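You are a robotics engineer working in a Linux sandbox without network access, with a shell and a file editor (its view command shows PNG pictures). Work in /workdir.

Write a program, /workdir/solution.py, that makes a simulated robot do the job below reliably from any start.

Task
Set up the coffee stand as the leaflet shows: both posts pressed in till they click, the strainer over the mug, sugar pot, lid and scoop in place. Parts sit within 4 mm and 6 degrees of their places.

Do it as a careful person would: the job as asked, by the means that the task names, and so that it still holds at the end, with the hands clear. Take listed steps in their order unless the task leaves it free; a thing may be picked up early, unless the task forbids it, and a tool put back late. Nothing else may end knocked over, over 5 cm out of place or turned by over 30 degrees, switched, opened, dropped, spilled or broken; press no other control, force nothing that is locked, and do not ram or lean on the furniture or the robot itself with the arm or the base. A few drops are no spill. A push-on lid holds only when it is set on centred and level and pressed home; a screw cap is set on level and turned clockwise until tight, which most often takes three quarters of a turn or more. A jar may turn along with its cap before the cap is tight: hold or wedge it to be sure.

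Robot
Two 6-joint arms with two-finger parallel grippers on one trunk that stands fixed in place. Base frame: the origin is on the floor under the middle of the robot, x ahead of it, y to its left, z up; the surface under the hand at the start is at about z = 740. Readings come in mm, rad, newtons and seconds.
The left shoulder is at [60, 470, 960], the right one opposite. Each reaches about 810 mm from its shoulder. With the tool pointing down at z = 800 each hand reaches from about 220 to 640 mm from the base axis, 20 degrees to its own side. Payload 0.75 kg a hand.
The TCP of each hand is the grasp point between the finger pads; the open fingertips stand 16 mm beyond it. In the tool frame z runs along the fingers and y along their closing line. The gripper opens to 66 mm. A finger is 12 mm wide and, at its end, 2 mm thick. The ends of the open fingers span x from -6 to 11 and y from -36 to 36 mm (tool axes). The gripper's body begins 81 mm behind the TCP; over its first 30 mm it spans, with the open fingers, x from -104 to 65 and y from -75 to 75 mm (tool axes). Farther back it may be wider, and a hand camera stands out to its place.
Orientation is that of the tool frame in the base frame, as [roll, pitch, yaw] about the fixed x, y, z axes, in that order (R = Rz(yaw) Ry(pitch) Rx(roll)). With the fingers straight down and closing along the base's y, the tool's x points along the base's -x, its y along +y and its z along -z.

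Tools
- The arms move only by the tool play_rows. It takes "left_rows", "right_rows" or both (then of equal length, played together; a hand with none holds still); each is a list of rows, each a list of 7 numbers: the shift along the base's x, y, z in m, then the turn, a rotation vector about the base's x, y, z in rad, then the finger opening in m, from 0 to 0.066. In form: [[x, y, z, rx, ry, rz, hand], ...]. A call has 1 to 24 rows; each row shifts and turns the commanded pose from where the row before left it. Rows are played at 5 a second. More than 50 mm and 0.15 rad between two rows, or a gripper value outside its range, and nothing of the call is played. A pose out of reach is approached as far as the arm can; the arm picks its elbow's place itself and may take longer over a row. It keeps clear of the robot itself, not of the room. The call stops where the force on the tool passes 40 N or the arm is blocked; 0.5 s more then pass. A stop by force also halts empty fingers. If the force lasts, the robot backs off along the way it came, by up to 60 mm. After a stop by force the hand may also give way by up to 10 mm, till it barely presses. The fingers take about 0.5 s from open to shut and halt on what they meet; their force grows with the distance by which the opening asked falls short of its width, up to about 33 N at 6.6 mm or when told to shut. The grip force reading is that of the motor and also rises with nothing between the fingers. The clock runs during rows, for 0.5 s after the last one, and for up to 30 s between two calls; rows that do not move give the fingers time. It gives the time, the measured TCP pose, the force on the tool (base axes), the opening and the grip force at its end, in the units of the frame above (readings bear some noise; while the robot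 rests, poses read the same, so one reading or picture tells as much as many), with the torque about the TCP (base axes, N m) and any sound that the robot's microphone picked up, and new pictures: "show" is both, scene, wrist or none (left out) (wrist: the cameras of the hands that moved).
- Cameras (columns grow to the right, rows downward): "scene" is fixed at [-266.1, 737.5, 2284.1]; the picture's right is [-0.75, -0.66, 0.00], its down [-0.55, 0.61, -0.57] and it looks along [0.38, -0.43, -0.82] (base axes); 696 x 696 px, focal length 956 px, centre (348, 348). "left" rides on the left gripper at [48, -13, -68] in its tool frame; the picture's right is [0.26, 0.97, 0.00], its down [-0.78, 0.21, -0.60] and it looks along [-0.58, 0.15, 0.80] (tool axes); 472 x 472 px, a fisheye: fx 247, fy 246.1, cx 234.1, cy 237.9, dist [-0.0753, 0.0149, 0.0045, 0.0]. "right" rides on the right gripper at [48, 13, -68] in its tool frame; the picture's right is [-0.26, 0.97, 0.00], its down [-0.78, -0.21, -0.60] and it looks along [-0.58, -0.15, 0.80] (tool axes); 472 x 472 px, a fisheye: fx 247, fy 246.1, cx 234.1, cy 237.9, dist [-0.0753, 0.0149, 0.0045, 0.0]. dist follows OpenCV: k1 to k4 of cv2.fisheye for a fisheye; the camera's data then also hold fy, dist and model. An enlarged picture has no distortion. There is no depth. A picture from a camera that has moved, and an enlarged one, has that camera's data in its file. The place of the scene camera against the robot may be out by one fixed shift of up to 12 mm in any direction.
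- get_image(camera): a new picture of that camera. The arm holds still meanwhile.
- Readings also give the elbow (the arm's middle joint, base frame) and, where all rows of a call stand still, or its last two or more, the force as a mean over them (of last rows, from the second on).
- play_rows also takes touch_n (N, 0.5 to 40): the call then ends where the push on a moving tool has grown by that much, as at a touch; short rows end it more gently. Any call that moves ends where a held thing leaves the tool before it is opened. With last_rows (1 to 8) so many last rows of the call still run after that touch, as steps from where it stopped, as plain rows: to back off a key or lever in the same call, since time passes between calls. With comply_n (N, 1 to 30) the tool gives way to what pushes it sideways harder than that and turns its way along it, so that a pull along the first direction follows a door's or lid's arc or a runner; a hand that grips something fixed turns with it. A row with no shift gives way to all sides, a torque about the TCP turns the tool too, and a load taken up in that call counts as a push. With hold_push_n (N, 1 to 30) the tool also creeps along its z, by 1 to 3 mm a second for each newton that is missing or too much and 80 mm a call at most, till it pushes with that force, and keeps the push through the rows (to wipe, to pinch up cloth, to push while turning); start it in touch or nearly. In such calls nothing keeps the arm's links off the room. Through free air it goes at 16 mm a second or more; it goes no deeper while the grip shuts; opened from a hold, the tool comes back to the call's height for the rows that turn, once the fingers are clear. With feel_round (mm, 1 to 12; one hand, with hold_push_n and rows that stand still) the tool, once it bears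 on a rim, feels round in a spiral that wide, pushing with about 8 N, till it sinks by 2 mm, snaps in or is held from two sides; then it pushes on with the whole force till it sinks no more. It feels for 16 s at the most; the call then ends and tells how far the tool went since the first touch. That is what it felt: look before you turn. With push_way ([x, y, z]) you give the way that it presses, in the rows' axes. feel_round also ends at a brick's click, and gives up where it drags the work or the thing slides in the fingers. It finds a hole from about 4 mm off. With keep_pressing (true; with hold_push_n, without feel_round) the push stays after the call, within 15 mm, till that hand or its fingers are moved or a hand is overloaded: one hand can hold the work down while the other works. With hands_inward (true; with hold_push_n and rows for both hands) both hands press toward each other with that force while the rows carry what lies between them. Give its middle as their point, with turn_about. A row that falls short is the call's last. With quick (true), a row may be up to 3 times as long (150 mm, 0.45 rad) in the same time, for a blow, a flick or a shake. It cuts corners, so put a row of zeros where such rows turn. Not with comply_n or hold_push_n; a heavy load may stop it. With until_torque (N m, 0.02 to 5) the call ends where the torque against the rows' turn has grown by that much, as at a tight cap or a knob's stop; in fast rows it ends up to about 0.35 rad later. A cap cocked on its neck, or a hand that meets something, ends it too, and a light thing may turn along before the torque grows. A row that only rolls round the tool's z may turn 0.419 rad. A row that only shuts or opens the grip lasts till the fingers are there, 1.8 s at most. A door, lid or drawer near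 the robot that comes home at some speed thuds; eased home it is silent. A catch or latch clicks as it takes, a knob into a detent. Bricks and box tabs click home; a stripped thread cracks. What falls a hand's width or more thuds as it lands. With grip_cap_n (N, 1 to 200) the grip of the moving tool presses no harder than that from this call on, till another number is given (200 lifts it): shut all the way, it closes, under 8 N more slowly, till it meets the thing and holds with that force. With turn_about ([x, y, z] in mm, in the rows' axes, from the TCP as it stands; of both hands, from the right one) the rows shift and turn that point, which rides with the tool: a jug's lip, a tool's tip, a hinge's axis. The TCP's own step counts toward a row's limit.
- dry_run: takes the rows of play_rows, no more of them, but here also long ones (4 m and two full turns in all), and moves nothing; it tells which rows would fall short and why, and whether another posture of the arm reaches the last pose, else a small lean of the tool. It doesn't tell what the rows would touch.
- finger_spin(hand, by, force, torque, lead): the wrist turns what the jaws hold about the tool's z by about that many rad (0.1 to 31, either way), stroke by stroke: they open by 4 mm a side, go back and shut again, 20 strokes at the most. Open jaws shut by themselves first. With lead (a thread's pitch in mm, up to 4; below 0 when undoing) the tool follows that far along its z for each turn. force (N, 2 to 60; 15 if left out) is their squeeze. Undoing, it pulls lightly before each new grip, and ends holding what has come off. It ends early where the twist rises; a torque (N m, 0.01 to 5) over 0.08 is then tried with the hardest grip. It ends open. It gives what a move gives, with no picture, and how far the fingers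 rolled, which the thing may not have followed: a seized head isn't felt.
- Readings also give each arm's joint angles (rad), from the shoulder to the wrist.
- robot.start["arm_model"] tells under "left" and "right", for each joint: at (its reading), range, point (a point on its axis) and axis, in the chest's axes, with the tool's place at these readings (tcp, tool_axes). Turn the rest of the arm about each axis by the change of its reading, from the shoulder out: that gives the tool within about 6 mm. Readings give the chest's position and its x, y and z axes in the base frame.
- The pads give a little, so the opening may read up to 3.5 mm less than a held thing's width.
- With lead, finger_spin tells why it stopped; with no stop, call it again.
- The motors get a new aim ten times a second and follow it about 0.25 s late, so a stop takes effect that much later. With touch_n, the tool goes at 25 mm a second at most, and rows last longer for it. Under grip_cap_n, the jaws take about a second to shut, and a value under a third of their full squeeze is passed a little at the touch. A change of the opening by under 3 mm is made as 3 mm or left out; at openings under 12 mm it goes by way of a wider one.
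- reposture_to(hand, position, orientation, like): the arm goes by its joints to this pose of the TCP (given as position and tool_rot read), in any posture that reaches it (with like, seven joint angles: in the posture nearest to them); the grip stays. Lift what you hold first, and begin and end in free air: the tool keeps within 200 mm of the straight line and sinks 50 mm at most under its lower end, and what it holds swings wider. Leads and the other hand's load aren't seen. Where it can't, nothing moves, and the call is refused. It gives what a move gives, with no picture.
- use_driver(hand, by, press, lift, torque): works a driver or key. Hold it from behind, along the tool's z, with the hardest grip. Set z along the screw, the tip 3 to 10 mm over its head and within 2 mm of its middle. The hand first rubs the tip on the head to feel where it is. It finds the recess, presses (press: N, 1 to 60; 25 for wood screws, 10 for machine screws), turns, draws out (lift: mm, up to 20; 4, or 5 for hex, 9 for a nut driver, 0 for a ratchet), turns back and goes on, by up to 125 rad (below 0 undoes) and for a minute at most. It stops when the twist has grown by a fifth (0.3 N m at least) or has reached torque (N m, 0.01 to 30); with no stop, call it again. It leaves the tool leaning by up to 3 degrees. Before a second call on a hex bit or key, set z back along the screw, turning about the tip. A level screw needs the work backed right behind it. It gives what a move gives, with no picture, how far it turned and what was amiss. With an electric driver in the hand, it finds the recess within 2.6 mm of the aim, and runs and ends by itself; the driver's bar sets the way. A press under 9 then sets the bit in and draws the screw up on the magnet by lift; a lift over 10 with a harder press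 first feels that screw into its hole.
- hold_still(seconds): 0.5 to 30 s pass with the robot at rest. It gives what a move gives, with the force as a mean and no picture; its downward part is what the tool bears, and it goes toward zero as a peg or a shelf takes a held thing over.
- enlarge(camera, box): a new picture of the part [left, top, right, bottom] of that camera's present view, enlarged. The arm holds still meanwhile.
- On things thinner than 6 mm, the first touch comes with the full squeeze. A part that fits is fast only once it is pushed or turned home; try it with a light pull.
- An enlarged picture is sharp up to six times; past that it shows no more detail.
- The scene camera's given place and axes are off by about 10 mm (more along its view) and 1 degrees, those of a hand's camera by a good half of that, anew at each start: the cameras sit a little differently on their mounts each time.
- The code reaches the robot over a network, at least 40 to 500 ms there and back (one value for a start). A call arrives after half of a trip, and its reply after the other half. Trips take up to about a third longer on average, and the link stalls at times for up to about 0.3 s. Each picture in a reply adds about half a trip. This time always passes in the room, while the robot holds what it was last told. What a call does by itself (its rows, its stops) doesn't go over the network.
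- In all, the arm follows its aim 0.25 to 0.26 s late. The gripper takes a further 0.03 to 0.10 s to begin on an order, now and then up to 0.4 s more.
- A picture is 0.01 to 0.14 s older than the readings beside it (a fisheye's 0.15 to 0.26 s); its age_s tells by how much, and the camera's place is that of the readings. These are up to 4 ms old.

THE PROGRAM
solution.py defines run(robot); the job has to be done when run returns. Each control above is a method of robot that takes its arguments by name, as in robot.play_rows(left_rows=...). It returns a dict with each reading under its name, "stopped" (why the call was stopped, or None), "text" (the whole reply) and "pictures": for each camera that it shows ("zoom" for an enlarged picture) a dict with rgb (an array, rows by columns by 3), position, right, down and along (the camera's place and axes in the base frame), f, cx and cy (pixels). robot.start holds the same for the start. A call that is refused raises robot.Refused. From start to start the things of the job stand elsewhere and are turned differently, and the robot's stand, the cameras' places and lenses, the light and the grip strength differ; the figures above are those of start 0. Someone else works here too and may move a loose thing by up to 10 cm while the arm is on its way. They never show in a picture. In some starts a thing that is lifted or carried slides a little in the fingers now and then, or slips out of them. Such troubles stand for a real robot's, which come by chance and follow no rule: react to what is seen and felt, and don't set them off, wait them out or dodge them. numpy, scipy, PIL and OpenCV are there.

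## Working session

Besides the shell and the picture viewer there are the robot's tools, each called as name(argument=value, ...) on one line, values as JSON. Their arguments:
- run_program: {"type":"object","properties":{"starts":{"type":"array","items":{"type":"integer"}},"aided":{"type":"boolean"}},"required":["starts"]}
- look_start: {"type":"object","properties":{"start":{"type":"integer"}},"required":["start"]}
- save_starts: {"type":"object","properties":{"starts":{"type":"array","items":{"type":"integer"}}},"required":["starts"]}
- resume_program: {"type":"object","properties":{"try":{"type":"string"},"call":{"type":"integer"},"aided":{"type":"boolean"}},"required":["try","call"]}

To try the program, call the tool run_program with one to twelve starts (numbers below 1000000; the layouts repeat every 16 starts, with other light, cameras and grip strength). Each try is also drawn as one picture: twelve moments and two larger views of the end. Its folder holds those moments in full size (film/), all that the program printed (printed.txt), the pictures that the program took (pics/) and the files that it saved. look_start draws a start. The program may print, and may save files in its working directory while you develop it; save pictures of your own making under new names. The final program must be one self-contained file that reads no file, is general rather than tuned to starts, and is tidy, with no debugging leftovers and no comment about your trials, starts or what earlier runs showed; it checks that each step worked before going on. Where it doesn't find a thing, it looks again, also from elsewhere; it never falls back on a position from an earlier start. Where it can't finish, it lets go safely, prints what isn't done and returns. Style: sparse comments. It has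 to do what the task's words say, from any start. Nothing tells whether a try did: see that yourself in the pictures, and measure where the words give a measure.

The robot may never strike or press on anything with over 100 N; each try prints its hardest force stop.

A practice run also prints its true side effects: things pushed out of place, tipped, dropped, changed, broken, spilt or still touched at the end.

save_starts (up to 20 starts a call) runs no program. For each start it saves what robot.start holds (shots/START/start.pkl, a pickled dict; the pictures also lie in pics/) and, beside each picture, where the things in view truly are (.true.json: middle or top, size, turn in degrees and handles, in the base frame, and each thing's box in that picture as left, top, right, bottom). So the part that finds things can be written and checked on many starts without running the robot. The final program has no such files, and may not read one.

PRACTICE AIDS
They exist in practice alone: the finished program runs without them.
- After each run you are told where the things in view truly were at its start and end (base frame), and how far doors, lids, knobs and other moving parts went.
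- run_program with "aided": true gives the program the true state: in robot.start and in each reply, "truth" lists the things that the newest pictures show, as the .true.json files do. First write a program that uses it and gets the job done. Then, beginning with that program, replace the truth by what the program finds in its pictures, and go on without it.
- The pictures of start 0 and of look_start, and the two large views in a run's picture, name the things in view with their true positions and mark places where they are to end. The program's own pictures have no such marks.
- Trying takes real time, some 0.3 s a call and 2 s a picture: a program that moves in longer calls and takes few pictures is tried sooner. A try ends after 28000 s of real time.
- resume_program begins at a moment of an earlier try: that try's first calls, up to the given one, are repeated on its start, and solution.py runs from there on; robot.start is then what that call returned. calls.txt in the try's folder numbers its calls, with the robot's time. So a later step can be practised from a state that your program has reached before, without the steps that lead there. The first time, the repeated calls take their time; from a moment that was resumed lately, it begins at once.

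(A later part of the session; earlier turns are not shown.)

```bash
cd /workdir && cat src/d_view.py src/e_arm.py
```

```text
# ---------------------------------------------------------------- pictures

PAINT_TONES = np.array([[0, -0.21, 0.08], [-0.5, 0.42, -0.35], [-0.1, 0.17, -0.42], [-0.7, 1.1, -0.05], [0, 0, -0.04],
                        [-1.6, -0.04, 0], [-1.1, -0.25, 0.45], [-1.5, 0.3, -0.25], [-0.2, -0.17, 0.08], [-0.4, 0.08, -0.12]])


def step_up(x, lo, hi):
    return np.clip((x - lo) / (hi - lo), 0, 1)


def tones(rgb):
    """Log brightness, log red/green and log blue/green."""
    log = np.log(rgb + 8)
    return np.stack([np.log((rgb.mean(-1) + 8) / 170), log[..., 0] - log[..., 1], log[..., 2] - log[..., 1]], -1)


def paint_scores(rgb):
    """How well each colour suits each paint, from 0 to 1."""
    L, a, b = np.moveaxis(tones(rgb), -1, 0)
    warm = a - b
    yellow = step_up(-b - 0.25 * a, -0.02, 0.1)
    S = np.empty(L.shape + (10,), np.float32)
    S[..., TABLE] = step_up(-warm, -0.06, 0.08) * step_up(-b, -0.5, -0.35) * step_up(L, -1.7, -1.2)
    S[..., WOOD] = step_up(a, 0.03, 0.2) * np.maximum(yellow, step_up(-a, -0.4, -0.25)) * step_up(a + 0.55 * b, 0.0, 0.08)
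    S[..., PINE] = step_up(-b, 0.05, 0.2) * step_up(a, -0.05, 0.04) * step_up(-a - 0.55 * b, -0.08, 0.02)
    S[..., RED] = step_up(a, 0.1, 0.5) * (1 - yellow * step_up(-a, -1.1, -0.8))
    S[..., WHITE] = step_up(warm, -0.26, -0.12) * step_up(-warm, -0.4, -0.25) * step_up(L, -1.2, -0.8)
    S[..., BLACK] = step_up(-np.abs(warm), -0.45, -0.25) * step_up(-L, 0.55, 1.0)
    S[..., NAVY] = step_up(b, 0.17, 0.3) * step_up(-L, 0.2, 0.5)
    S[..., HOLE] = step_up(-L, 0.5, 1.0)
    S[..., STEEL] = 0.5
    S[..., SHADE] = step_up(warm, -0.2, -0.08) * step_up(-warm, -0.6, -0.4)
    return S


class View:
    """An enlarged picture from a hand camera, whose pose (x right, y down, z ahead) follows the calibration."""

    def __init__(self, picture, arm):
        self.arm, self.q, self.opening = arm, arm.q.copy(), arm.opening
        self.f, self.centre = picture["f"], np.array([picture["cx"], picture["cy"]])
        self.raw = picture["rgb"]
        self.size = len(self.raw)
        self.develop()
        self.locate()

    def develop(self):
        self.rgb = cv2.GaussianBlur(self.raw.astype(np.float32), (0, 0), 0.7) * np.float32(self.arm.white)
        self.S = paint_scores(self.rgb)

    def locate(self):
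        self.tool = self.arm.tool_at(self.q)
        self.T = self.tool @ self.arm.camera

    @property
    def eye(self):
        return self.T[:3, 3]

    def project(self, P):
        C = (P - self.eye) @ self.T[:3, :3]
        return self.centre + self.f * C[..., :2] / np.maximum(C[..., 2:], 1.0)

    def rays(self, uv):
        uv = (np.asarray(uv, float) - self.centre) / self.f
        return unit(np.c_[uv, np.ones(len(uv))]) @ self.T[:3, :3].T

    def on_plane(self, uv, z):
        D = self.rays(uv)
        return self.eye + D * ((z - self.eye[2]) / np.minimum(D[:, 2], -0.05))[:, None]

    def inside(self, uv, margin=2):
        return ((uv > margin) & (uv < self.size - margin)).all(-1)

    def sample(self, uv):
        uv = (uv - 0.5).astype(np.float32)
        return cv2.remap(self.rgb, uv[..., 0], uv[..., 1], cv2.INTER_LINEAR, borderMode=cv2.BORDER_REPLICATE)

    def score(self, uv, paint):
        ij = np.clip(uv.astype(int), 0, self.size - 1)
        return self.S[ij[..., 1], ij[..., 0], paint]


class Outline:
    """The edges of a body that a view should show, with the paint on either side of each."""

    def __init__(self, view, parts, T, others=(), pixels=6.0, margin=2):
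        self.view = view
        local_eye = apply(inv(T), view.eye)
        gap = np.min([norm(local_eye - apply(p.at, p.mid)) for p in parts])
        L, W = edge_points(parts, local_eye, float(np.clip(pixels * gap / view.f, 0.8, 8)))
        P = apply(T, L)
        uv = view.project(P)
        along = view.project(P + 0.1 * W @ T[:3, :3].T) - uv
        keep = view.inside(uv, margin) & ((P - view.eye) @ view.T[:3, 2] > 10)
        self.id = np.flatnonzero(keep)
        L, P, uv, n = L[keep], P[keep], uv[keep], unit(along[keep])[:, ::-1] * [1, -1]
        depth = np.linalg.norm(P - view.eye, axis=1)
        off = n * np.clip(0.3 * view.f / depth, 0.4, 1.2)[:, None]
        hits = cast([(parts, T)] + list(others), view.eye, view.rays(np.vstack([uv - off, uv + off])))
        t, paint, normal, owner = (h.reshape(2, len(P), *h.shape[1:]) for h in hits)
        t = np.minimum(t, 1e4)
        seen = ((owner == 0) & (np.abs(t - depth) < 4)).any(0) & (t > depth - 4).all(0)
        seen &= ~((owner > 0) & (t < depth - 1)).any(0)
        crease = np.abs((normal[0] * normal[1]).sum(1)) < 0.9
        jump = np.abs(t[0] - t[1]) > 4
        differ = paint[0] != paint[1]
        keep = seen & (differ | crease | jump)
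        self.id, self.L, self.uv, self.n, self.paint = self.id[keep], L[keep], uv[keep], n[keep], paint[:, keep]
        self.own = owner[:, keep] == 0
        self.outward = self.own[0] * 1.0 - self.own[1]
        self.bold = differ[keep]
        self.weight = np.where(differ, 1.0, np.where(jump, 0.45, 0.25))[keep]

    def __len__(self):
        return len(self.L)

    def search(self, reach):
        """The three likeliest edges across each point: their offsets in pixels and their strengths."""
        s = np.arange(-reach - 3, reach + 4.0)
        uv = self.uv[:, None] + self.n[:, None] * s[:, None]
        side = self.n[:, None, ::-1] * [1.3, -1.3]
        F = (self.view.sample(uv) + self.view.sample(uv + side) + self.view.sample(uv - side)) / 3
        G = F[:, 4:-2] - F[:, 2:-4]
        grey = G.mean(2)
        grad = np.sqrt(0.5 * grey ** 2 + 1.5 * ((G - grey[..., None]) ** 2).sum(2))
        change = tones(F[:, 5:-1]) - tones(F[:, 1:-5])
        expected = PAINT_TONES[self.paint[1]] - PAINT_TONES[self.paint[0]]
        cue = expected * np.where(np.isin(self.paint, (BLACK, HOLE, NAVY)).any(0)[:, None], 1, [0.1, 1, 1])
        agree = (change * unit(cue)[:, None]).sum(2)
        gate = np.where(self.bold[:, None], 0.1 + 0.9 * step_up(agree, -0.04, 0.08), 1)
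        S = paint_scores(F)
        k = np.arange(len(self))
        first, second = S[k, :, self.paint[0]], S[k, :, self.paint[1]]
        for own, suits in zip(self.own, (np.maximum(first[:, :-6], first[:, 1:-5]),
                                         np.maximum(second[:, 6:], second[:, 5:-1]))):
            gate = gate * np.where(own[:, None], 0.4 + 0.6 * suits, 0.6 + 0.4 * suits)
        mid, before, after = grad[:, 1:-1], grad[:, :-2], grad[:, 2:]
        peak = (mid >= before) & (mid > after) & self.view.inside(uv[:, 4:-4], 1)
        sharp = mid / (F[:, 4:-4].mean(2) + 30)
        power = peak * gate[:, 1:-1] * sharp ** 2 / (sharp ** 2 + 0.04 ** 2) * (0.6 + 0.4 * step_up(sharp, 0, 0.25))
        where = s[4:-4] + 0.5 * (before - after) / np.minimum(before - 2 * mid + after, -1e-6)
        best = np.argsort(-power, axis=1)[:, :3]
        self.found, self.power = where[k[:, None], best], power[k[:, None], best]

    def match(self, T, sigma, swell=0.0):
        """Distance from each point of the body at T to its likeliest edge, and the trust in that edge."""
        now = ((self.view.project(apply(T, self.L)) - self.uv) * self.n).sum(1) + swell * self.outward
        miss = self.found - now[:, None]
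        trust = self.power / (1 + (miss / sigma) ** 2) ** 2
        k = np.arange(len(self)), trust.argmax(1)
        return miss[k], trust[k] * self.weight

    def slopes(self, T):
        P = apply(T, self.L)
        C = (P - self.view.eye) @ self.view.T[:3, :3]
        g = np.c_[self.n, -(self.n * C[:, :2]).sum(1) / C[:, 2]] * self.view.f / C[:, 2:] @ self.view.T[:3, :3].T
        return np.c_[g, np.cross(P - T[:3, 3], g), self.outward]

    def overlap(self, shifts, gap):
        """For each shift in the picture, how well the paints on both sides of the edges agree."""
        k = np.flatnonzero(self.bold)
        k = k[::len(k) // 150 + 1]
        if len(k) < 5:
            return np.zeros(len(shifts))
        total = 0
        for i, sign in ((0, -1), (1, 1)):
            uv = self.uv[k] + shifts[:, None]
            here = self.view.score(uv + sign * gap * self.n[k], self.paint[i, k])
            there = self.view.score(uv - sign * gap * self.n[k], self.paint[i, k])
            counts = np.where(self.own[i, k], 1.0, 0.4) * self.view.inside(uv)
            total = total + ((here - 0.6 * there) * counts).mean(1)
        return total / 1.4


class Fit:
    """A pose with its covariance; quality is the share of the outline found, cover the outline's length."""

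    def __init__(self, T, cov=None, quality=0.0, cover=0.0):
        self.T, self.cov, self.quality, self.cover = T, cov, quality, cover


def slide(view, parts, T, others, reach, margin=2):
    """Moves the body across the picture, by up to reach mm, to where its colours agree best."""
    outline = Outline(view, parts, T, others, margin=margin)
    if len(outline) < 8:
        return T, 0.0
    middle = apply(T, outline.L.mean(0))
    depth = (middle - view.eye) @ view.T[:3, 2]
    span = reach * view.f / depth
    best = np.zeros(2)
    for stride, count in ((max(span / 12, 1.5), 12), (max(span / 36, 1.0), 3)):
        grid = np.arange(-count, count + 1) * stride
        shifts = best + np.stack(np.meshgrid(grid, grid), -1).reshape(-1, 2)
        shifts = shifts[np.linalg.norm(shifts, axis=1) < span * 1.1 + 2]
        scores = outline.overlap(shifts, max(2.0, 0.8 * stride)) - 0.03 * (shifts ** 2).sum(1) / span ** 2
        best = shifts[scores.argmax()]
    ray = view.rays([view.project(middle) + best])[0]
    return shifted(T, view.eye + ray * norm(middle - view.eye) - middle), scores.max()


def refine(view, parts, T, prior, cov, others, reaches=(12, 7, 4)):
    """The pose whose outline lies best on the view's edges; the prior with its covariance holds it back.

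    Light makes outlines swell or shrink by a pixel or so. That is fitted too, lest it be taken for nearness."""
    stiff, swell = block_diag(np.linalg.inv(cov), 1 / 0.7 ** 2), 0.0
    for reach in reaches:
        outline = Outline(view, parts, T, others)
        if len(outline) < 6:
            return Fit(T)
        outline.search(reach)
        for sigma in np.geomspace(reach * 0.7, max(1.0, reach * 0.25), 6):
            miss, trust = outline.match(T, sigma, swell)
            J = outline.slopes(T)
            trust = trust * min(1.0, 150 / len(outline)) / (0.6 * sigma) ** 2
            info = stiff + J.T @ (J * trust[:, None])
            step = np.linalg.solve(info, stiff @ np.r_[between(T, prior), -swell] + J.T @ (miss * trust))
            T, swell = nudged(T, step[:6]), float(np.clip(swell + step[6], -1.5, 1.5))
    miss, trust = outline.match(T, 2.0, swell)
    weight = outline.weight ** 2
    found = np.minimum(trust / outline.weight / 0.45, 1) * (np.abs(miss) < 2)
    return Fit(T, np.linalg.inv(info)[:6, :6], found @ weight / weight.sum(), weight.sum())


# ---------------------------------------------------------------- the arms

UPPER, CRANK, FORE, HAND = math.hypot(60, 300), math.atan2(60, 300), 300.0, 199.7
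LOW = np.array([-2.9, -1.7, 0.42, -2.6, 0.25, -2.9])
HIGH = np.array([2.9, 1.17, 2.95, 2.6, 2.13, 2.9])
PARK = np.array([-0.1, -0.3, 1.6, 0, 1.84, 0])
SPRINGS = np.array([130, 265, 220, 100, 130, 100]) * 1000.0
OPEN = 66.0
METRES = np.array([1000, 1000, 1000, 1, 1, 1])
CAMERAS = {"left": pose(rotv([-0.5442, -0.4184, 1.2639]), (47.7, -12.7, -67.7)),
           "right": pose(rotv([-0.4485, -0.5823, 1.7589]), (47.6, 12.6, -68.0))}
FISHEYE = np.array([[247, 0, 234.1], [0, 246.1, 237.9], [0, 0, 1]]), np.array([-0.0753, 0.0149, 0.0045, 0])


class Setback(Exception):
    """A step did not go as planned."""


class Replan(Setback):
    """Things are not where the plan took them to be."""


class Lost(Setback):
    """A thing has gone from its place or from the hand."""

    def __init__(self, thing):
        super().__init__("the %s is not where it was" % thing.name)
        self.thing = thing


def camera_of(picture):
    U, _, V = np.linalg.svd(np.array([picture["right"], picture["down"], picture["along"]]).T)
    return pose(U @ V, picture["position"])


class Arm:
    """One arm. Joint vectors are as the motors read them; tool_at and solve give and take true poses."""

    def __init__(self, robot, side):
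        self.robot, self.side = robot, side
        self.sign = -1 if side == "left" else 1
        self.shoulder = np.array([60, -470.0 * self.sign, 960])
        self.offsets, self.camera, self.white = np.zeros(6), CAMERAS[side], np.ones(3)
        self.held, self.grip, self.width, self.clicks = None, OPEN, 0.0, 0
        self.trim, self.way, self.bias = np.zeros((2, 6)), np.zeros(6), np.zeros(6)
        self.note(robot.start)
        self.set_aim(self.q + self.lag(self.q)[0])
        lens = inv(self.read) @ camera_of(robot.start["pictures"][side])
        self.lens = lens if norm(between(lens, self.camera)[:3]) > 2.2 else self.camera

    def frames(self, q):
        """The axes of the six joints, a point on each, and the tool's pose."""
        waist = rot_z(self.sign * q[0])
        elbow = self.shoulder + waist @ rot_y(q[1] + CRANK)[:, 2] * UPPER
        fore = waist @ rot_y(q[1] + q[2])
        wrist = elbow + FORE * fore[:, 2]
        rolled = fore @ rot_z(self.sign * q[3])
        R = rolled @ rot_y(q[4]) @ rot_z(self.sign * q[5])
        axes = np.array([self.sign * Z, waist[:, 1], waist[:, 1], self.sign * fore[:, 2], rolled[:, 1], self.sign * R[:, 2]])
        return axes, np.array([self.shoulder, self.shoulder, elbow, wrist, wrist, wrist]), pose(R, wrist + HAND * R[:, 2])

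    def forward(self, q):
        return self.frames(q)[2]

    def inverse(self, T):
        """Joint angles for one pose or many; NaN where the wrist cannot get there."""
        W = T[..., :3, 3] - HAND * T[..., :3, 2] - self.shoulder
        turn, out = np.arctan2(W[..., 1], W[..., 0]), np.hypot(W[..., 0], W[..., 1])
        far = np.hypot(out, W[..., 2])
        cos = (UPPER ** 2 + far ** 2 - FORE ** 2) / (2 * UPPER * far)
        upper = np.arctan2(out, W[..., 2]) - np.arccos(np.where(np.abs(cos) < 1, cos, np.nan))
        fore = np.arctan2(out - UPPER * np.sin(upper), W[..., 2] - UPPER * np.cos(upper))
        c, s, cf, sf = np.cos(turn), np.sin(turn), np.cos(fore), np.sin(fore)
        M = np.stack([c * cf, s * cf, -sf, -s, c, 0 * c, c * sf, s * sf, cf], -1).reshape(T[..., :3, :3].shape) @ T[..., :3, :3]
        return np.stack([self.sign * turn, upper - CRANK, fore - upper + CRANK,
                         self.sign * np.arctan2(M[..., 1, 2], M[..., 0, 2]), np.arccos(np.clip(M[..., 2, 2], -1, 1)),
                         self.sign * np.arctan2(M[..., 2, 1], -M[..., 2, 0])], -1)

    def tool_at(self, q):
        return self.forward(q + self.offsets)

    def solve(self, T):
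        return self.inverse(T) - self.offsets

    def jacobian(self, q, point):
        axes, origins, _ = self.frames(q + self.offsets)
        return np.vstack([np.cross(axes, point - origins).T, axes.T])

    @property
    def tool(self):
        return self.tool_at(self.q)

    def note(self, reply):
        side = self.side
        self.read = pose(Rotation.from_euler("xyz", reply[side + "_tool_rot"]).as_matrix(), reply[side + "_position"])
        self.q = self.inverse(nudged(self.read, self.bias))
        if np.isnan(self.q).any():
            self.q = np.delete(reply[side + "_joint angles"], 2)
        self.opening = max(0.0, float(reply[side + "_opening"]))
        self.force = np.array(reply.get(side + "_mean force", reply[side + "_contact_force"]), float)  # dbg
        self.clicks += any(sound in str(reply.get("heard")) for sound in ("snap", "click"))
        return reply

    def lag(self, q):
        """How far the aim leads a joint at rest under gravity, and the width of its friction to either side."""
        upper, fore, out = math.sin(q[1] + CRANK), math.sin(q[1] + q[2]), self.forward(np.r_[0, q[1:]])[0, 2]
        sag = [0, 2 - 17.5 * upper - 16.5 * fore - 1.6 * out, -1.5 - 3 * fore - 4.6 * out,
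               8 * math.sin(q[3]) * math.sin(q[4]), -1 - 2 * out, 0]
        return np.array(sag) / 1000, np.array([2.3, 5.2 + 10.5 * upper + 7.7 * fore, 5.3, 2, 2.5, 2]) / 1000

    def lead(self, q, way):
        sag, friction = self.lag(q)
        up, down = self.trim
        return sag + way * friction + ((1 + way) * up + (1 - way) * down) / 2

    def set_aim(self, q):
        self.aim, self.command = q.copy(), self.forward(q)

    def row(self, T):
        """The row that takes the commanded pose to T."""
        step = np.round(between(self.command, T) / METRES, 4)
        self.command = nudged(self.command, step * METRES)
        return [*step, self.grip / 1000]

    def send(self, aims, rest=0, **options):
        """Plays the aims, one to a row, and then some still rows."""
        rows = []
        for aim in aims:
            count, steps = 0, [np.full(6, np.inf)]
            while max(max(norm(s[:3]) / 49, norm(s[3:]) / 0.148) for s in steps) > 1:
                count += 1
                poses = [self.forward(q) for q in np.linspace(self.aim, aim, count + 1)]
                steps = [between(A, B) for A, B in zip(poses, poses[1:])]
            rows += [self.row(T) for T in poses[1:]]
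            self.aim = aim
        rows += [[0, 0, 0, 0, 0, 0, self.grip / 1000]] * rest
        for first in range(0, len(rows), 24):
            reply = self.note(self.robot.play_rows(**{self.side + "_rows": rows[first:first + 24]}, **options))
            stopped = reply["stopped"] or "out of reach" * ("out of reach" in reply["text"])
            if stopped:
                self.set_aim(self.q)
            if self.held and ("left the tool" in stopped or self.opening < 0.4 * self.width):
                raise Lost(self.held)
            if stopped:
                return stopped
        return None

    def head(self, dq):
        """Notes which way each joint turns last."""
        self.way = np.where(np.abs(dq) > 0.0005, np.sign(dq), self.way)

    def follow(self, path, speed=40.0, rest=0, **options):
        """Goes along the joint path, easing in and out, with sag and friction made up for."""
        path = np.array([self.q] + list(path))
        poses = [self.forward(q) for q in path]
        steps = [between(A, B) for A, B in zip(poses, poses[1:])]
        length = np.r_[0, np.cumsum([max(norm(s[:3]), 320 * norm(s[3:]), 1e-6) for s in steps])]
        count = math.ceil(length[-1] / speed)
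        pace = np.minimum(1, 0.4 * np.minimum(np.arange(1, count + 3), np.arange(count + 2, 0, -1))) if count > 1 else [1]
        marks = np.r_[0, np.cumsum(pace)] / np.sum(pace) * length[-1]
        points = np.array([np.interp(marks, length, joint) for joint in path.T]).T
        aims = []
        for last, q in zip(points, points[1:]):
            self.head(q - last)
            aims.append(q + self.lead(q, self.way))
        return self.send(aims, rest, **options)

    def learn(self, goal, rate):
        """Trims the lead by what a move in free air fell short."""
        share = np.where(np.outer([1, -1], self.way) < 0, [0.6, 0.6, 0.9, 1, 1, 1], 1)
        self.trim += share * np.clip(goal - self.q, -0.025, 0.025) * rate

    def go(self, path, speed=40.0, rest=2, **options):
        stopped = self.follow(path, speed, rest, **options)
        if stopped:
            raise Setback("the %s arm stopped: %s" % (self.side, stopped))
        self.learn(path[-1], 0.5 if rest > 1 else 0)

    def line(self, T, start=None, step=15.0):
        """Joints along the straight way to T."""
        start = self.tool if start is None else start
        d = between(start, T)
        count = math.ceil(max(norm(d[:3]) / step, norm(d[3:]) / 0.08, 1))
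        return self.solve(np.array([nudged(start, d * k / count) for k in range(1, count + 1)]))

    def glide(self, T, speed=12.0, rest=3, **options):
        path = self.line(T)
        if not within(path).all():
            raise Setback("the %s arm cannot reach that far" % self.side)
        self.go(path, speed, rest, **options)

    def inch(self, point, move, learn=0.7):
        """Shifts a point, given in the tool frame, by a short way. The wrist's joints stick, so they stay as they are."""
        dq = np.r_[np.linalg.solve(self.jacobian(self.q, apply(self.tool, point))[:3, :3], move), 0, 0, 0]
        goal = self.q + dq
        self.head(dq)
        if not self.send(np.linspace(self.q, goal, math.ceil(norm(move) / 3) + 1) + self.lead(goal, self.way), 3):
            self.learn(goal, learn)

    def settle(self, T, point=(0, 0, 0), near=0.7, tilt=0.015):
        """Brings the tool to T, and then the point, given in the tool frame, closer still."""
        for _ in range(3):
            miss = between(self.tool, T)
            if norm(miss[:3]) > 7 or norm(miss[3:]) > tilt:
                self.glide(T)
        for _ in range(3):
            miss = apply(T, point) - apply(self.tool, point)
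            if norm(miss * [1, 1, 0.5]) > near:
                self.inch(point, miss)

    def close_in(self, T, point=(0, 0, 0), learn=0.0):
        """The last few millimetres to T. Nothing is to be learnt from a move that may end in a touch."""
        self.inch(point, apply(T, point) - apply(self.tool, point), learn)

    def relax(self):
        """Takes the strain out of the joints, so that the hand stays where it is when it lets go."""
        self.send([self.q + self.lead(self.q, np.zeros(6))], 1)

    def press(self, T, point, force, rows=4, rest=2):
        """Aims past T by as much as the joints give when the point pushes with that force."""
        q = self.solve(T)
        give = self.jacobian(q, apply(T, point))[:3].T @ force / SPRINGS
        return self.send(np.linspace(self.aim, q + give + self.lead(q, np.sign(give)), rows + 1)[1:], rest)

    def resync(self, q):
        """Goes to q by its joints, which also makes the aim known exactly."""
        T = self.forward(q)
        self.note(self.robot.reposture_to(hand=self.side, position=list(T[:3, 3]), like=list(np.insert(q, 2, 0)),
                                          orientation=list(Rotation.from_matrix(T[:3, :3]).as_euler("xyz"))))
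        self.set_aim(q)

    def set_grip(self, opening, rest=2, **options):
        self.grip = float(np.clip(opening, 0, OPEN))
        return self.send([], rest, **options)

    def shoot(self, points=None):
        """An enlarged picture that takes in the points, or a wide one."""
        low, high = (95, 45), (375, 285)
        if points is not None:
            C = apply(inv(self.tool @ self.camera), points)
            C[:, 2] = np.maximum(C[:, 2], 0.35 * np.linalg.norm(C, axis=1))
            uv = cv2.fisheye.distortPoints((C[:, :2] / C[:, 2:])[None], *FISHEYE)[0]
            low = np.clip(uv.min(0), [85, 30], [330, 300])
            high = np.clip(uv.max(0), low + 60, [390, 360])
        picture = self.robot.enlarge(camera=self.side, box=[int(v) for v in (*low, *high)])["pictures"]["zoom"]
        T = camera_of(picture) @ inv(self.lens)
        self.q, self.bias = self.inverse(T), between(self.read, T)
        return View(picture, self)


def within(q, margin=0.0):
    return ((q > LOW + margin) & (q < HIGH - margin)).all(-1)
```

```bash
cd /workdir && cat src/f_world.py
```

```text
# ---------------------------------------------------------------- what is where

ARM_DOUBT = np.r_[np.array([1.0, 0.9, 0.9, 2, 2, 2.2]) * DEG, 5, 5, 5, np.full(3, 0.45 * DEG)]
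TABLE_TONE = np.array([130, 160, 173])


class Thing:
    """A part or an obstacle. T is its pose in the room or, while it is held, in the tool's frame."""

    def __init__(self, name, kind, slot):
        self.name, self.kind, self.slot = name, kind, slice(slot, slot + 6)
        self.T, self.rest, self.holder = None, None, None
        self.support, self.seat, self.depth, self.grip = None, None, 0.0, None
        self.last, self.quality, self.fast, self.fallen = None, 0.0, False, False

    @property
    def pose(self):
        return self.holder.tool @ self.T if self.holder else self.T

    @property
    def middle(self):
        return apply(self.pose, self.kind.mid)

    @property
    def cloud(self):
        return apply(self.pose, self.kind.cloud)

    def level(self):
        """Lays it on its rest, which fixes its height and tilt."""
        if self.rest is not None:
            self.T = flat_pose(*self.T[:2, 3], 0, yaw_of(self.T @ inv(self.rest))) @ self.rest


class World:
    """A Kalman filter over both arms' calibration and the poses of all things."""

    def __init__(self, arms):
        self.arms = arms
        kinds = dict(base=BASE, leaflet=LEAFLET, block=BLOCK, beaker=BEAKER, rest=REST, mug=MUG, pot=POT, lid=LID,
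                     scoop=SCOOP, post_a=POST, post_b=POST, yoke=YOKE, strainer=STRAINER)
        self.things = [Thing(name, kind, 24 + 6 * k) for k, (name, kind) in enumerate(kinds.items())]
        vars(self).update({thing.name: thing for thing in self.things})
        self.P = np.diag(np.r_[ARM_DOUBT, ARM_DOUBT, np.ones(6 * len(kinds))] ** 2)

    def known(self, *but):
        return [thing for thing in self.things if thing.T is not None and thing not in but]

    def tie(self, index, H, sigmas):
        """Makes these states follow H times the others, give or take sigmas."""
        rows = H @ self.P
        own = rows @ H.T + np.diag(np.square(sigmas))
        self.P[index], self.P[:, index] = rows, rows.T
        self.P[index, index] = own

    def put(self, thing, T, doubt=(3, 3, 3, 0.03, 0.03, 0.05), rest=None, holder=None, support=None, by=None):
        """Sets a pose anew; the doubt counts against its support, or against the arm by which it is known."""
        thing.T, thing.rest, thing.holder, thing.support = T, rest, holder, support
        thing.seat = inv(support.T) @ T if support else None
        H = np.zeros((6, len(self.P)))
        if support:
            H[:, support.slot] = np.eye(6)
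            H[:3, support.slot][:, 3:] = np.cross(np.eye(3), T[:3, 3] - support.T[:3, 3]).T
        elif by:
            first = 12 * self.arms.index(by)
            H[:, first:first + 6] = by.jacobian(by.q, T[:3, 3])
        self.tie(thing.slot, H, doubt)

    def slacken(self, thing, by):
        """Leaves room for a thing to have shifted and turned: a held one between the pads."""
        A = np.eye(6)
        A[:3, 3:] = np.cross(np.eye(3), thing.T[:3, 3] * bool(thing.holder)).T
        self.P[thing.slot, thing.slot] += A @ np.diag(np.square(by)) @ A.T

    def loosen(self, thing, by=(0.4, 0.4, 0.4, 0.004, 0.004, 0.004)):
        """Leaves room for the arm's own small errors, which change from one posture to the next."""
        if thing.support and thing.support.T is not None:
            self.put(thing, thing.support.T @ thing.seat, (1, 1, 0.5, 0.01, 0.01, 0.03), thing.rest, support=thing.support)
        self.P[thing.slot, thing.slot] += np.diag(np.square(by))
        if thing.rest is not None:
            thing.level()
            self.tie(slice(thing.slot.start + 2, thing.slot.start + 5), np.zeros((3, len(self.P))), [0.7, 0.004, 0.004])

    def drift(self, arm):
        first = 12 * self.arms.index(arm)
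        self.P[first:first + 6, first:first + 6] += np.diag(np.square([0.001, 0.0015, 0.0015, 0.002, 0.002, 0.002]))

    def reseat(self):
        for thing in self.known():
            if thing.support and thing.support.T is not None:
                thing.T = thing.support.pose @ thing.seat

    def slopes(self, view, thing, point):
        """How the thing's pose against the camera changes with the filter's state."""
        H = np.zeros((6, len(self.P)))
        first, R = 12 * self.arms.index(view.arm), view.tool[:3, :3]
        if thing and not thing.holder:
            H[:, first:first + 6] = -view.arm.jacobian(view.q, point)
        H[:3, first + 6:first + 9] = -R
        H[:, first + 9:first + 12] = -np.vstack([np.cross(R.T, point - view.eye).T, R])
        if thing:
            H[:, thing.slot] = np.kron(np.eye(2), R if thing.holder else np.eye(3))
        return H

    def absorb(self, H, S, change, cov):
        gain = self.P @ H.T @ np.linalg.inv(S)
        self.P = self.P - gain @ (S - cov) @ gain.T
        self.P = (self.P + self.P.T) / 2
        step = gain @ change
        for arm, x in zip(self.arms, step[:24].reshape(2, 12)):
            arm.offsets, arm.camera = arm.offsets + x[:6], nudged(arm.camera, x[6:])
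        for thing in self.known():
            thing.T = nudged(thing.T, step[thing.slot])

    def scenery(self, view, *but):
        """The bodies that may hide a thing or show behind it."""
        bodies = [(fingers(round(view.opening, 1)), view.tool), (PLATFORM.shape, np.eye(4))]
        for thing in self.known(*but):
            if not thing.holder or thing.holder is view.arm:
                bodies.append((thing.kind.shape, view.tool @ thing.T if thing.holder else thing.T))
        return bodies

    def sight_fingers(self, view):
        """Calibrates the camera's place on the hand."""
        view.locate()
        H = self.slopes(view, None, view.tool[:3, 3])
        S = H @ self.P @ H.T + np.diag(np.square([0.15, 0.15, 0.15, 0.004, 0.004, 0.004]))
        tips, fits = fingers(round(view.opening, 1), 0, 30), []
        depth = math.sqrt(view.T[:3, 2] @ S[:3, :3] @ view.T[:3, 2])
        for k in (-1.6, -0.8, 0, 0.8, 1.6) if depth > 1 else (0,):
            T = shifted(view.tool, view.T[:3, 2] * k * depth)
            if depth > 1:
                T = slide(view, tips, T, [], 4 * depth)[0]
            for reaches in ((14, 8), (5, 3)):
                fit = refine(view, tips, T, view.tool, S, [(fingers(round(view.opening, 1), 30), T)], reaches)
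                T = fit.T
            fits.append(fit)
        fit = max(fits, key=lambda f: f.quality)
        if fit.quality > 0.45:
            self.absorb(H, S, between(view.tool, fit.T), fit.cov)
        return fit.quality

    def predict(self, view, thing):
        """Where the view should show the thing, the slopes of that, and its covariance."""
        view.locate()
        T = view.tool @ thing.T if thing.holder else thing.T
        H = self.slopes(view, thing, T[:3, 3])
        sight = apply(T, thing.kind.mid) - view.eye
        blur = norm(sight) / view.f
        floor = np.diag(np.square(np.r_[np.full(3, 0.05 + 0.2 * blur), np.full(3, (0.1 + 0.3 * blur) / thing.kind.radius)]))
        floor[:3, :3] += np.outer(sight, sight) * ((0.2 + 0.3 * blur) / thing.kind.radius) ** 2
        return T, H, H @ self.P @ H.T + floor

    def match(self, view, thing, starts=()):
        """The best fit of the thing near where it is expected."""
        T, _, S = self.predict(view, thing)
        others = self.scenery(view, thing)
        scale = view.f / max(30.0, (apply(T, thing.kind.mid) - view.eye) @ view.T[:3, 2])
        doubt = math.sqrt(np.trace(S[:3, :3]) / 2 + np.trace(S[3:, 3:]) * norm(thing.kind.mid) ** 2 / 3)
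        starts = list(starts) or [T]
        if doubt * scale > 4:
            starts.append(slide(view, thing.kind.shape, starts[0], others, 3 * doubt)[0])
        reaches = (22, 12, 7, 4) if doubt * scale > 8 else (12, 7, 4) if doubt * scale > 2 else (7, 4, 3)
        fits = [refine(view, thing.kind.shape, start, T, S, others, reaches) for start in starts]
        return max(fits, key=lambda f: f.quality * min(1.0, f.cover / 25))

    def sight(self, view, thing, starts=(), least=0.5, gate=40):
        """Takes in what the view shows of the thing. True: seen. False: not where it was. None: hidden."""
        if not thing.holder:
            self.loosen(thing)
        fit = self.match(view, thing, starts)
        if fit.quality < 0.8 and fit.cover >= 12 and not starts:
            before, level = self.P.copy(), thing.rest is not None
            self.slacken(thing, (3, 3, 1, 0.005, 0.005, 0.06) if level else (2, 2, 2, 0.04, 0.04, 0.06))
            second = self.match(view, thing)
            if second.quality > max(fit.quality + 0.12, 0.6) and second.cover > 0.7 * fit.cover:
                fit = second
            else:
                self.P = before
        thing.quality = fit.quality
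        thing.fit = fit  # dbg
        if fit.cover < 12:
            return None
        T, H, S = self.predict(view, thing)
        change = between(T, fit.T)
        if fit.quality < least or change @ np.linalg.solve(S, change) > gate:
            return False
        self.absorb(H, S, change, fit.cov)
        if thing.support and thing.support.T is not None:
            thing.seat = inv(thing.support.T) @ thing.T
        self.reseat()
        return True

    def turn_over(self, view, thing):
        """Tells whether a lying thing shows its other side, and if so lays it that way."""
        plain, before = self.match(view, thing), (thing.T, thing.rest)
        thing.T, thing.rest = (T @ pose(rot_z(PI)) for T in before)
        if plain.cover > 60 and self.match(view, thing).quality > plain.quality + 0.15:
            return True
        thing.T, thing.rest = before
        return False

    def aim_handle(self, thing, views):
        """Turns a round thing so that its handle lies where the views show it, and tells how plain that is."""
        yaws = wrap(np.arange(72) * 5 * DEG)
        spine = np.vstack([apply(part.at, np.outer([0.4, 1, 1.6], part.mid)) for part in thing.kind.handle])
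        spine = np.vstack([spine @ rot_z(yaw).T for yaw in yaws])
        score = np.zeros(len(yaws))
        for view in views:
            T = self.predict(view, thing)[0]
            P = apply(T, spine)
            uv, far = view.project(P), np.linalg.norm(P - view.eye, axis=1)
            clear = cast([(thing.kind.shape[:1], T)] + self.scenery(view, thing), view.eye, unit(P - view.eye))[0] > far - 2
            value = (view.score(uv, thing.kind.handle[0].paint[0]) - 0.3) * clear * view.inside(uv)
            score += value.reshape(len(yaws), -1).mean(1)
        score = (2 * score + np.roll(score, 1) + np.roll(score, -1)) / 4
        if score.max() > score[0] + 0.12:
            thing.T = thing.T @ pose(rot_z(yaws[score.argmax()]))
            thing.seat = inv(thing.support.T) @ thing.T if thing.support else None
            axis = np.r_[0, 0, 0, thing.T[:3, 2]]
            self.P[thing.slot, thing.slot] += np.outer(axis, axis) * 0.1 ** 2
        return score.max()

    def unexplained(self, view, thing):
        """For each pixel, how far no known thing accounts for it (0 to 1)."""
        view.locate()
        grid = np.arange(2, view.size, 4.0)
        uv = np.stack(np.meshgrid(grid, grid), -1).reshape(-1, 2)
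        bodies = self.scenery(view, thing)
        _, paint, _, owner = cast(bodies, view.eye, view.rays(uv))
        ground = view.on_plane(uv, TABLE_Z + 20)
        blind = (owner == 0) | (owner == 1) | (np.abs(ground[:, 0] - 560) > 440) | (np.abs(ground[:, 1] + 50) > 720)
        blind |= np.isin(owner, [k for k, (shape, _) in enumerate(bodies) if shape is LEAFLET.shape])

        def spread(mask):
            mask = cv2.dilate(mask.reshape(len(grid), -1).astype(np.uint8), np.ones((3, 3), np.uint8))
            return cv2.resize(mask, (view.size, view.size), interpolation=cv2.INTER_NEAREST)

        taken = spread(blind).astype(np.float32)
        for p in set(paint[owner > 1]):
            suits = view.S[..., p] if p != STEEL else 1 - view.S[..., [WOOD, PINE, RED]].max(-1)
            taken = np.maximum(taken, spread((paint == p) & (owner > 1)) * cv2.dilate(suits, np.ones((3, 3), np.uint8)))
        return 1 - taken

    def candidates(self, view, thing, rests, near):
        """Poses at which the thing's colours lie on unexplained pixels, as (score, pose, rest)."""
        kind, free, found = thing.kind, self.unexplained(view, thing), []
        mask = cv2.morphologyEx((view.S[..., kind.paint] * free > 0.5).astype(np.uint8), cv2.MORPH_CLOSE, np.ones((5, 5)))
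        _, _, stats, centres = cv2.connectedComponentsWithStats(mask)
        for k, rest in itertools.product(np.argsort(-stats[1:, 4])[:5] + 1, rests):
            spot = view.on_plane(centres[k:k + 1], apply(rest, kind.mid)[2])[0]
            span = kind.radius * view.f / norm(spot - view.eye) / (unit(spot - view.eye) @ view.T[:3, 2]) ** 2
            if 0.03 * span ** 2 + 15 < stats[k, 4] < 25 * span ** 2 and (near is None or norm((spot - near)[:2]) < 200):
                count = 1 if kind.fold == 0 and tilt_of(rest) < 0.1 else 24 // max(1, kind.fold)
                yaws = np.arange(count) * 2 * PI / max(1, kind.fold) / count
                found += correlate(view, free, kind, rest, spot, yaws, span, stats[k])
        return sorted(found, key=lambda c: -c[0])

    def find(self, thing, views, rests=None, near=None, doubt=(8, 8, 1, 0.01, 0.01, 0.2), least=1.0):
        """Searches the views for the thing and, where it is found, takes it into the filter."""
        before, best = (dict(vars(thing)), self.P.copy()), (least, None)
        for view in views:
            tried = []
            for score, T, rest in self.candidates(view, thing, rests or thing.kind.rests, near):
                if score + 0.95 < best[0] or len(tried) == 3:
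                    break
                if all((np.abs(between(T, U)) > [12, 12, 12, 0.5, 0.5, 0.5]).any() for U in tried):
                    tried.append(T)
                    self.put(thing, T, doubt, rest if doubt[2] <= 1 else None)
                    fit = self.match(view, thing)
                    best = max(best, (score + fit.quality * min(1.0, fit.cover / 30), (fit.T, thing.rest, view)),
                               key=lambda b: b[0])
            if best[0] > 1.62:
                break
        if best[1]:
            T, rest, first = best[1]
            self.put(thing, T, (40, 40, *doubt[2:]), rest)
            if self.sight(first, thing, [T], 0.35):
                thing.worth = best[0]  # dbg
                for view in views:
                    if view is not first:
                        self.sight(view, thing)
                if thing.kind.handle:
                    self.aim_handle(thing, views)
                return True
        vars(thing).update(before[0])
        self.P = before[1]
        return False

    def find_seated(self, thing, views, spots, least=0.62):
        """Tries each of the spots for the thing, and takes it to be in the one that fits best."""
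        def seat(spot):
            self.put(thing, spot.T, (1, 1, 1, 0.02, 0.02, 0.1), support=spot.support)
            fits = [self.match(view, thing) for view in views]
            return sum(f.quality * f.cover for f in fits) / (10 + sum(f.cover for f in fits))

        scores = [seat(spot) for spot in spots]
        note("  seated", thing.name, np.round(scores, 2).tolist())
        if max(scores, default=0) < least:
            thing.T = thing.support = None
            return False
        spot = spots[np.argmax(scores)]
        seat(spot)
        thing.depth = spot.depth
        return True

    def sockets(self, *supports):
        """The free holes of the peg block and of the base that take a post."""
        spots = [Spot(flat_pose(x, 0, BLOCK_TOP - PEG), self.block, PEG) for x in BLOCK_SPOTS]
        spots += [Spot(flat_pose(*hole, BASE_TOP - PEG), self.base, PEG) for hole in POST_SPOTS]
        feet = [thing.T[:3, 3] for thing in self.known() if thing.kind in (POST, SCOOP) and not thing.holder]
        return [spot for spot in spots if spot.support in supports and spot.support.T is not None
                and all(norm(spot.T[:3, 3] - foot) > 15 for foot in feet)]

    def look_for(self, thing, views, near=None, least=1.0):
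        """Searches the views for a thing, where things of its kind lie at first."""
        if thing is self.leaflet:
            return self.find_leaflet(views)
        if thing.kind is POST:
            return self.find_seated(thing, views, self.sockets(self.block))
        if thing is self.yoke:
            return self.find(thing, views, None, near, (8, 8, 8, 0.15, 0.15, 0.2), least)
        if thing is not self.strainer:
            return self.find(thing, views, thing.kind.rests[:1], near, least=least)
        self.beaker.T, beaker = None, self.beaker.T
        found = self.find(thing, views, [pose(p=(0, 0, TABLE_Z + BEAKER_TOP))], near, least=least)
        self.beaker.T = beaker
        if found:
            self.put(self.beaker, flat_pose(*thing.T[:2, 3], TABLE_Z))
            thing.depth = SOCK
        return found

    def find_all(self, views):
        """Searches the views for all that is not known yet, the big things first."""
        for thing in (self.base, self.leaflet, self.block, self.post_a, self.post_b, self.yoke, self.strainer, self.pot,
                      self.lid, self.mug, self.rest, self.scoop):
            if thing.T is None:
                self.look_for(thing, views)

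    def find_leaflet(self, views):
        """Tries the tent card's white face at all places along the back of the table."""
        u, v = (a.ravel() for a in np.meshgrid(np.linspace(-0.08, 1.08, 12), np.linspace(-1.08, 1.08, 22)))
        face = np.c_[130 * (u - 1), 210 * v, TABLE_Z + 266 * u]
        sign = np.where((u > 0) & (u < 1) & (np.abs(v) < 1), 1.0, -3.0)
        shifts = np.array(list(itertools.product(range(740, 1000, 15), range(-400, 500, 25), [0])))
        yaws = np.arange(-40, 41, 4) * DEG
        score = np.zeros((len(yaws), len(shifts)))
        for view in views:
            view.locate()
            white = cv2.dilate(view.S[..., WHITE], np.ones((3, 3), np.uint8))
            value = (white - 0.35) * (view.S[..., BLACK] < 0.5)
            for k, yaw in enumerate(yaws):
                uv = view.project(face @ rot_z(yaw).T + shifts[:, None])
                ij = np.clip(uv.astype(int), 0, view.size - 1)
                score[k] += (value[ij[..., 1], ij[..., 0]] * view.inside(uv)) @ sign
        k, n = np.unravel_index(score.argmax(), score.shape)
        self.leaflet.worth = score.max()  # dbg
        if score.max() > 25:
            self.put(self.leaflet, flat_pose(*shifts[n, :2], TABLE_Z, yaws[k]), rest=LEAFLET.rests[0])
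        return self.leaflet.T is not None


def correlate(view, free, kind, rest, spot, yaws, span, blob):
    """Slides the kind's picture, at each yaw, over a blob and gives the best place for each."""
    cell = max(1.0, span / 18)
    half, home = 23, view.project(spot)
    reach = int(min(22, max(blob[2:4]) / 2 / cell * 0.6 + 6 + 10 * (blob[4] < 0.3 * span ** 2)))
    grid = np.arange(-half - reach, half + reach + 1) * cell
    uv = home + np.stack(np.meshgrid(grid, grid), -1)
    ij = np.clip(uv.astype(int), 0, view.size - 1)
    valid = (free[ij[..., 1], ij[..., 0]] * view.inside(uv, 0)).astype(np.float32)
    S = view.S[ij[..., 1], ij[..., 0]]
    D, found = view.rays(uv[reach:-reach, reach:-reach].reshape(-1, 2)), []

    size = (fft.next_fast_len(len(grid), True),) * 2
    spectra = fft.rfft2(np.moveaxis(np.dstack([S, np.ones_like(valid)]), -1, 0) * valid, size)

    def total(*terms):
        product = sum(spectrum * fft.rfft2(mask.astype(np.float32), size).conj() for spectrum, mask in terms)
        return fft.irfft2(product, size)[:2 * reach + 1, :2 * reach + 1]

    for yaw in yaws:
        T = pose(rot_z(yaw) @ rest[:3, :3])
        T[:3, 3] = spot - T[:3, :3] @ kind.mid
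        _, paint, _, owner = cast([(kind.shape, T)], view.eye, D)
        paint = np.where(owner == 0, paint, -1).reshape(2 * half + 1, -1)
        inside = (paint >= 0).astype(np.uint8)
        if inside.sum() < 10:
            continue
        ring = cv2.dilate(inside, np.ones((5, 5), np.uint8)) - inside
        score = total(*[(1.6 * spectra[p] - 0.6 * spectra[-1], paint == p) for p in set(paint[paint >= 0])])
        score /= 0.3 * inside.sum() + 0.7 * total((spectra[-1], inside))
        _, best, _, corner = cv2.minMaxLoc(score - total((spectra[kind.paint], ring)) / ring.sum())
        there = view.on_plane([home + (np.array(corner) - reach) * cell], spot[2])[0]
        found.append((best, shifted(T, there - spot), rest))
    return found


def balance_white(arm, views):
    """Scales the camera's colours so that the table has its usual tone."""
    pixels = np.vstack([view.raw[:view.size // 2:4, ::4].reshape(-1, 3) for view in views]).astype(np.float32)
    blue = pixels[(pixels[:, 2] > 1.12 * pixels[:, 0]) & (pixels[:, 2] > 0.92 * pixels[:, 1]) & (pixels[:, 1] > 60)]
    if len(blue) > 500:
        arm.white = TABLE_TONE / np.median(blue, 0)
    for view in views:
        view.develop()
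```

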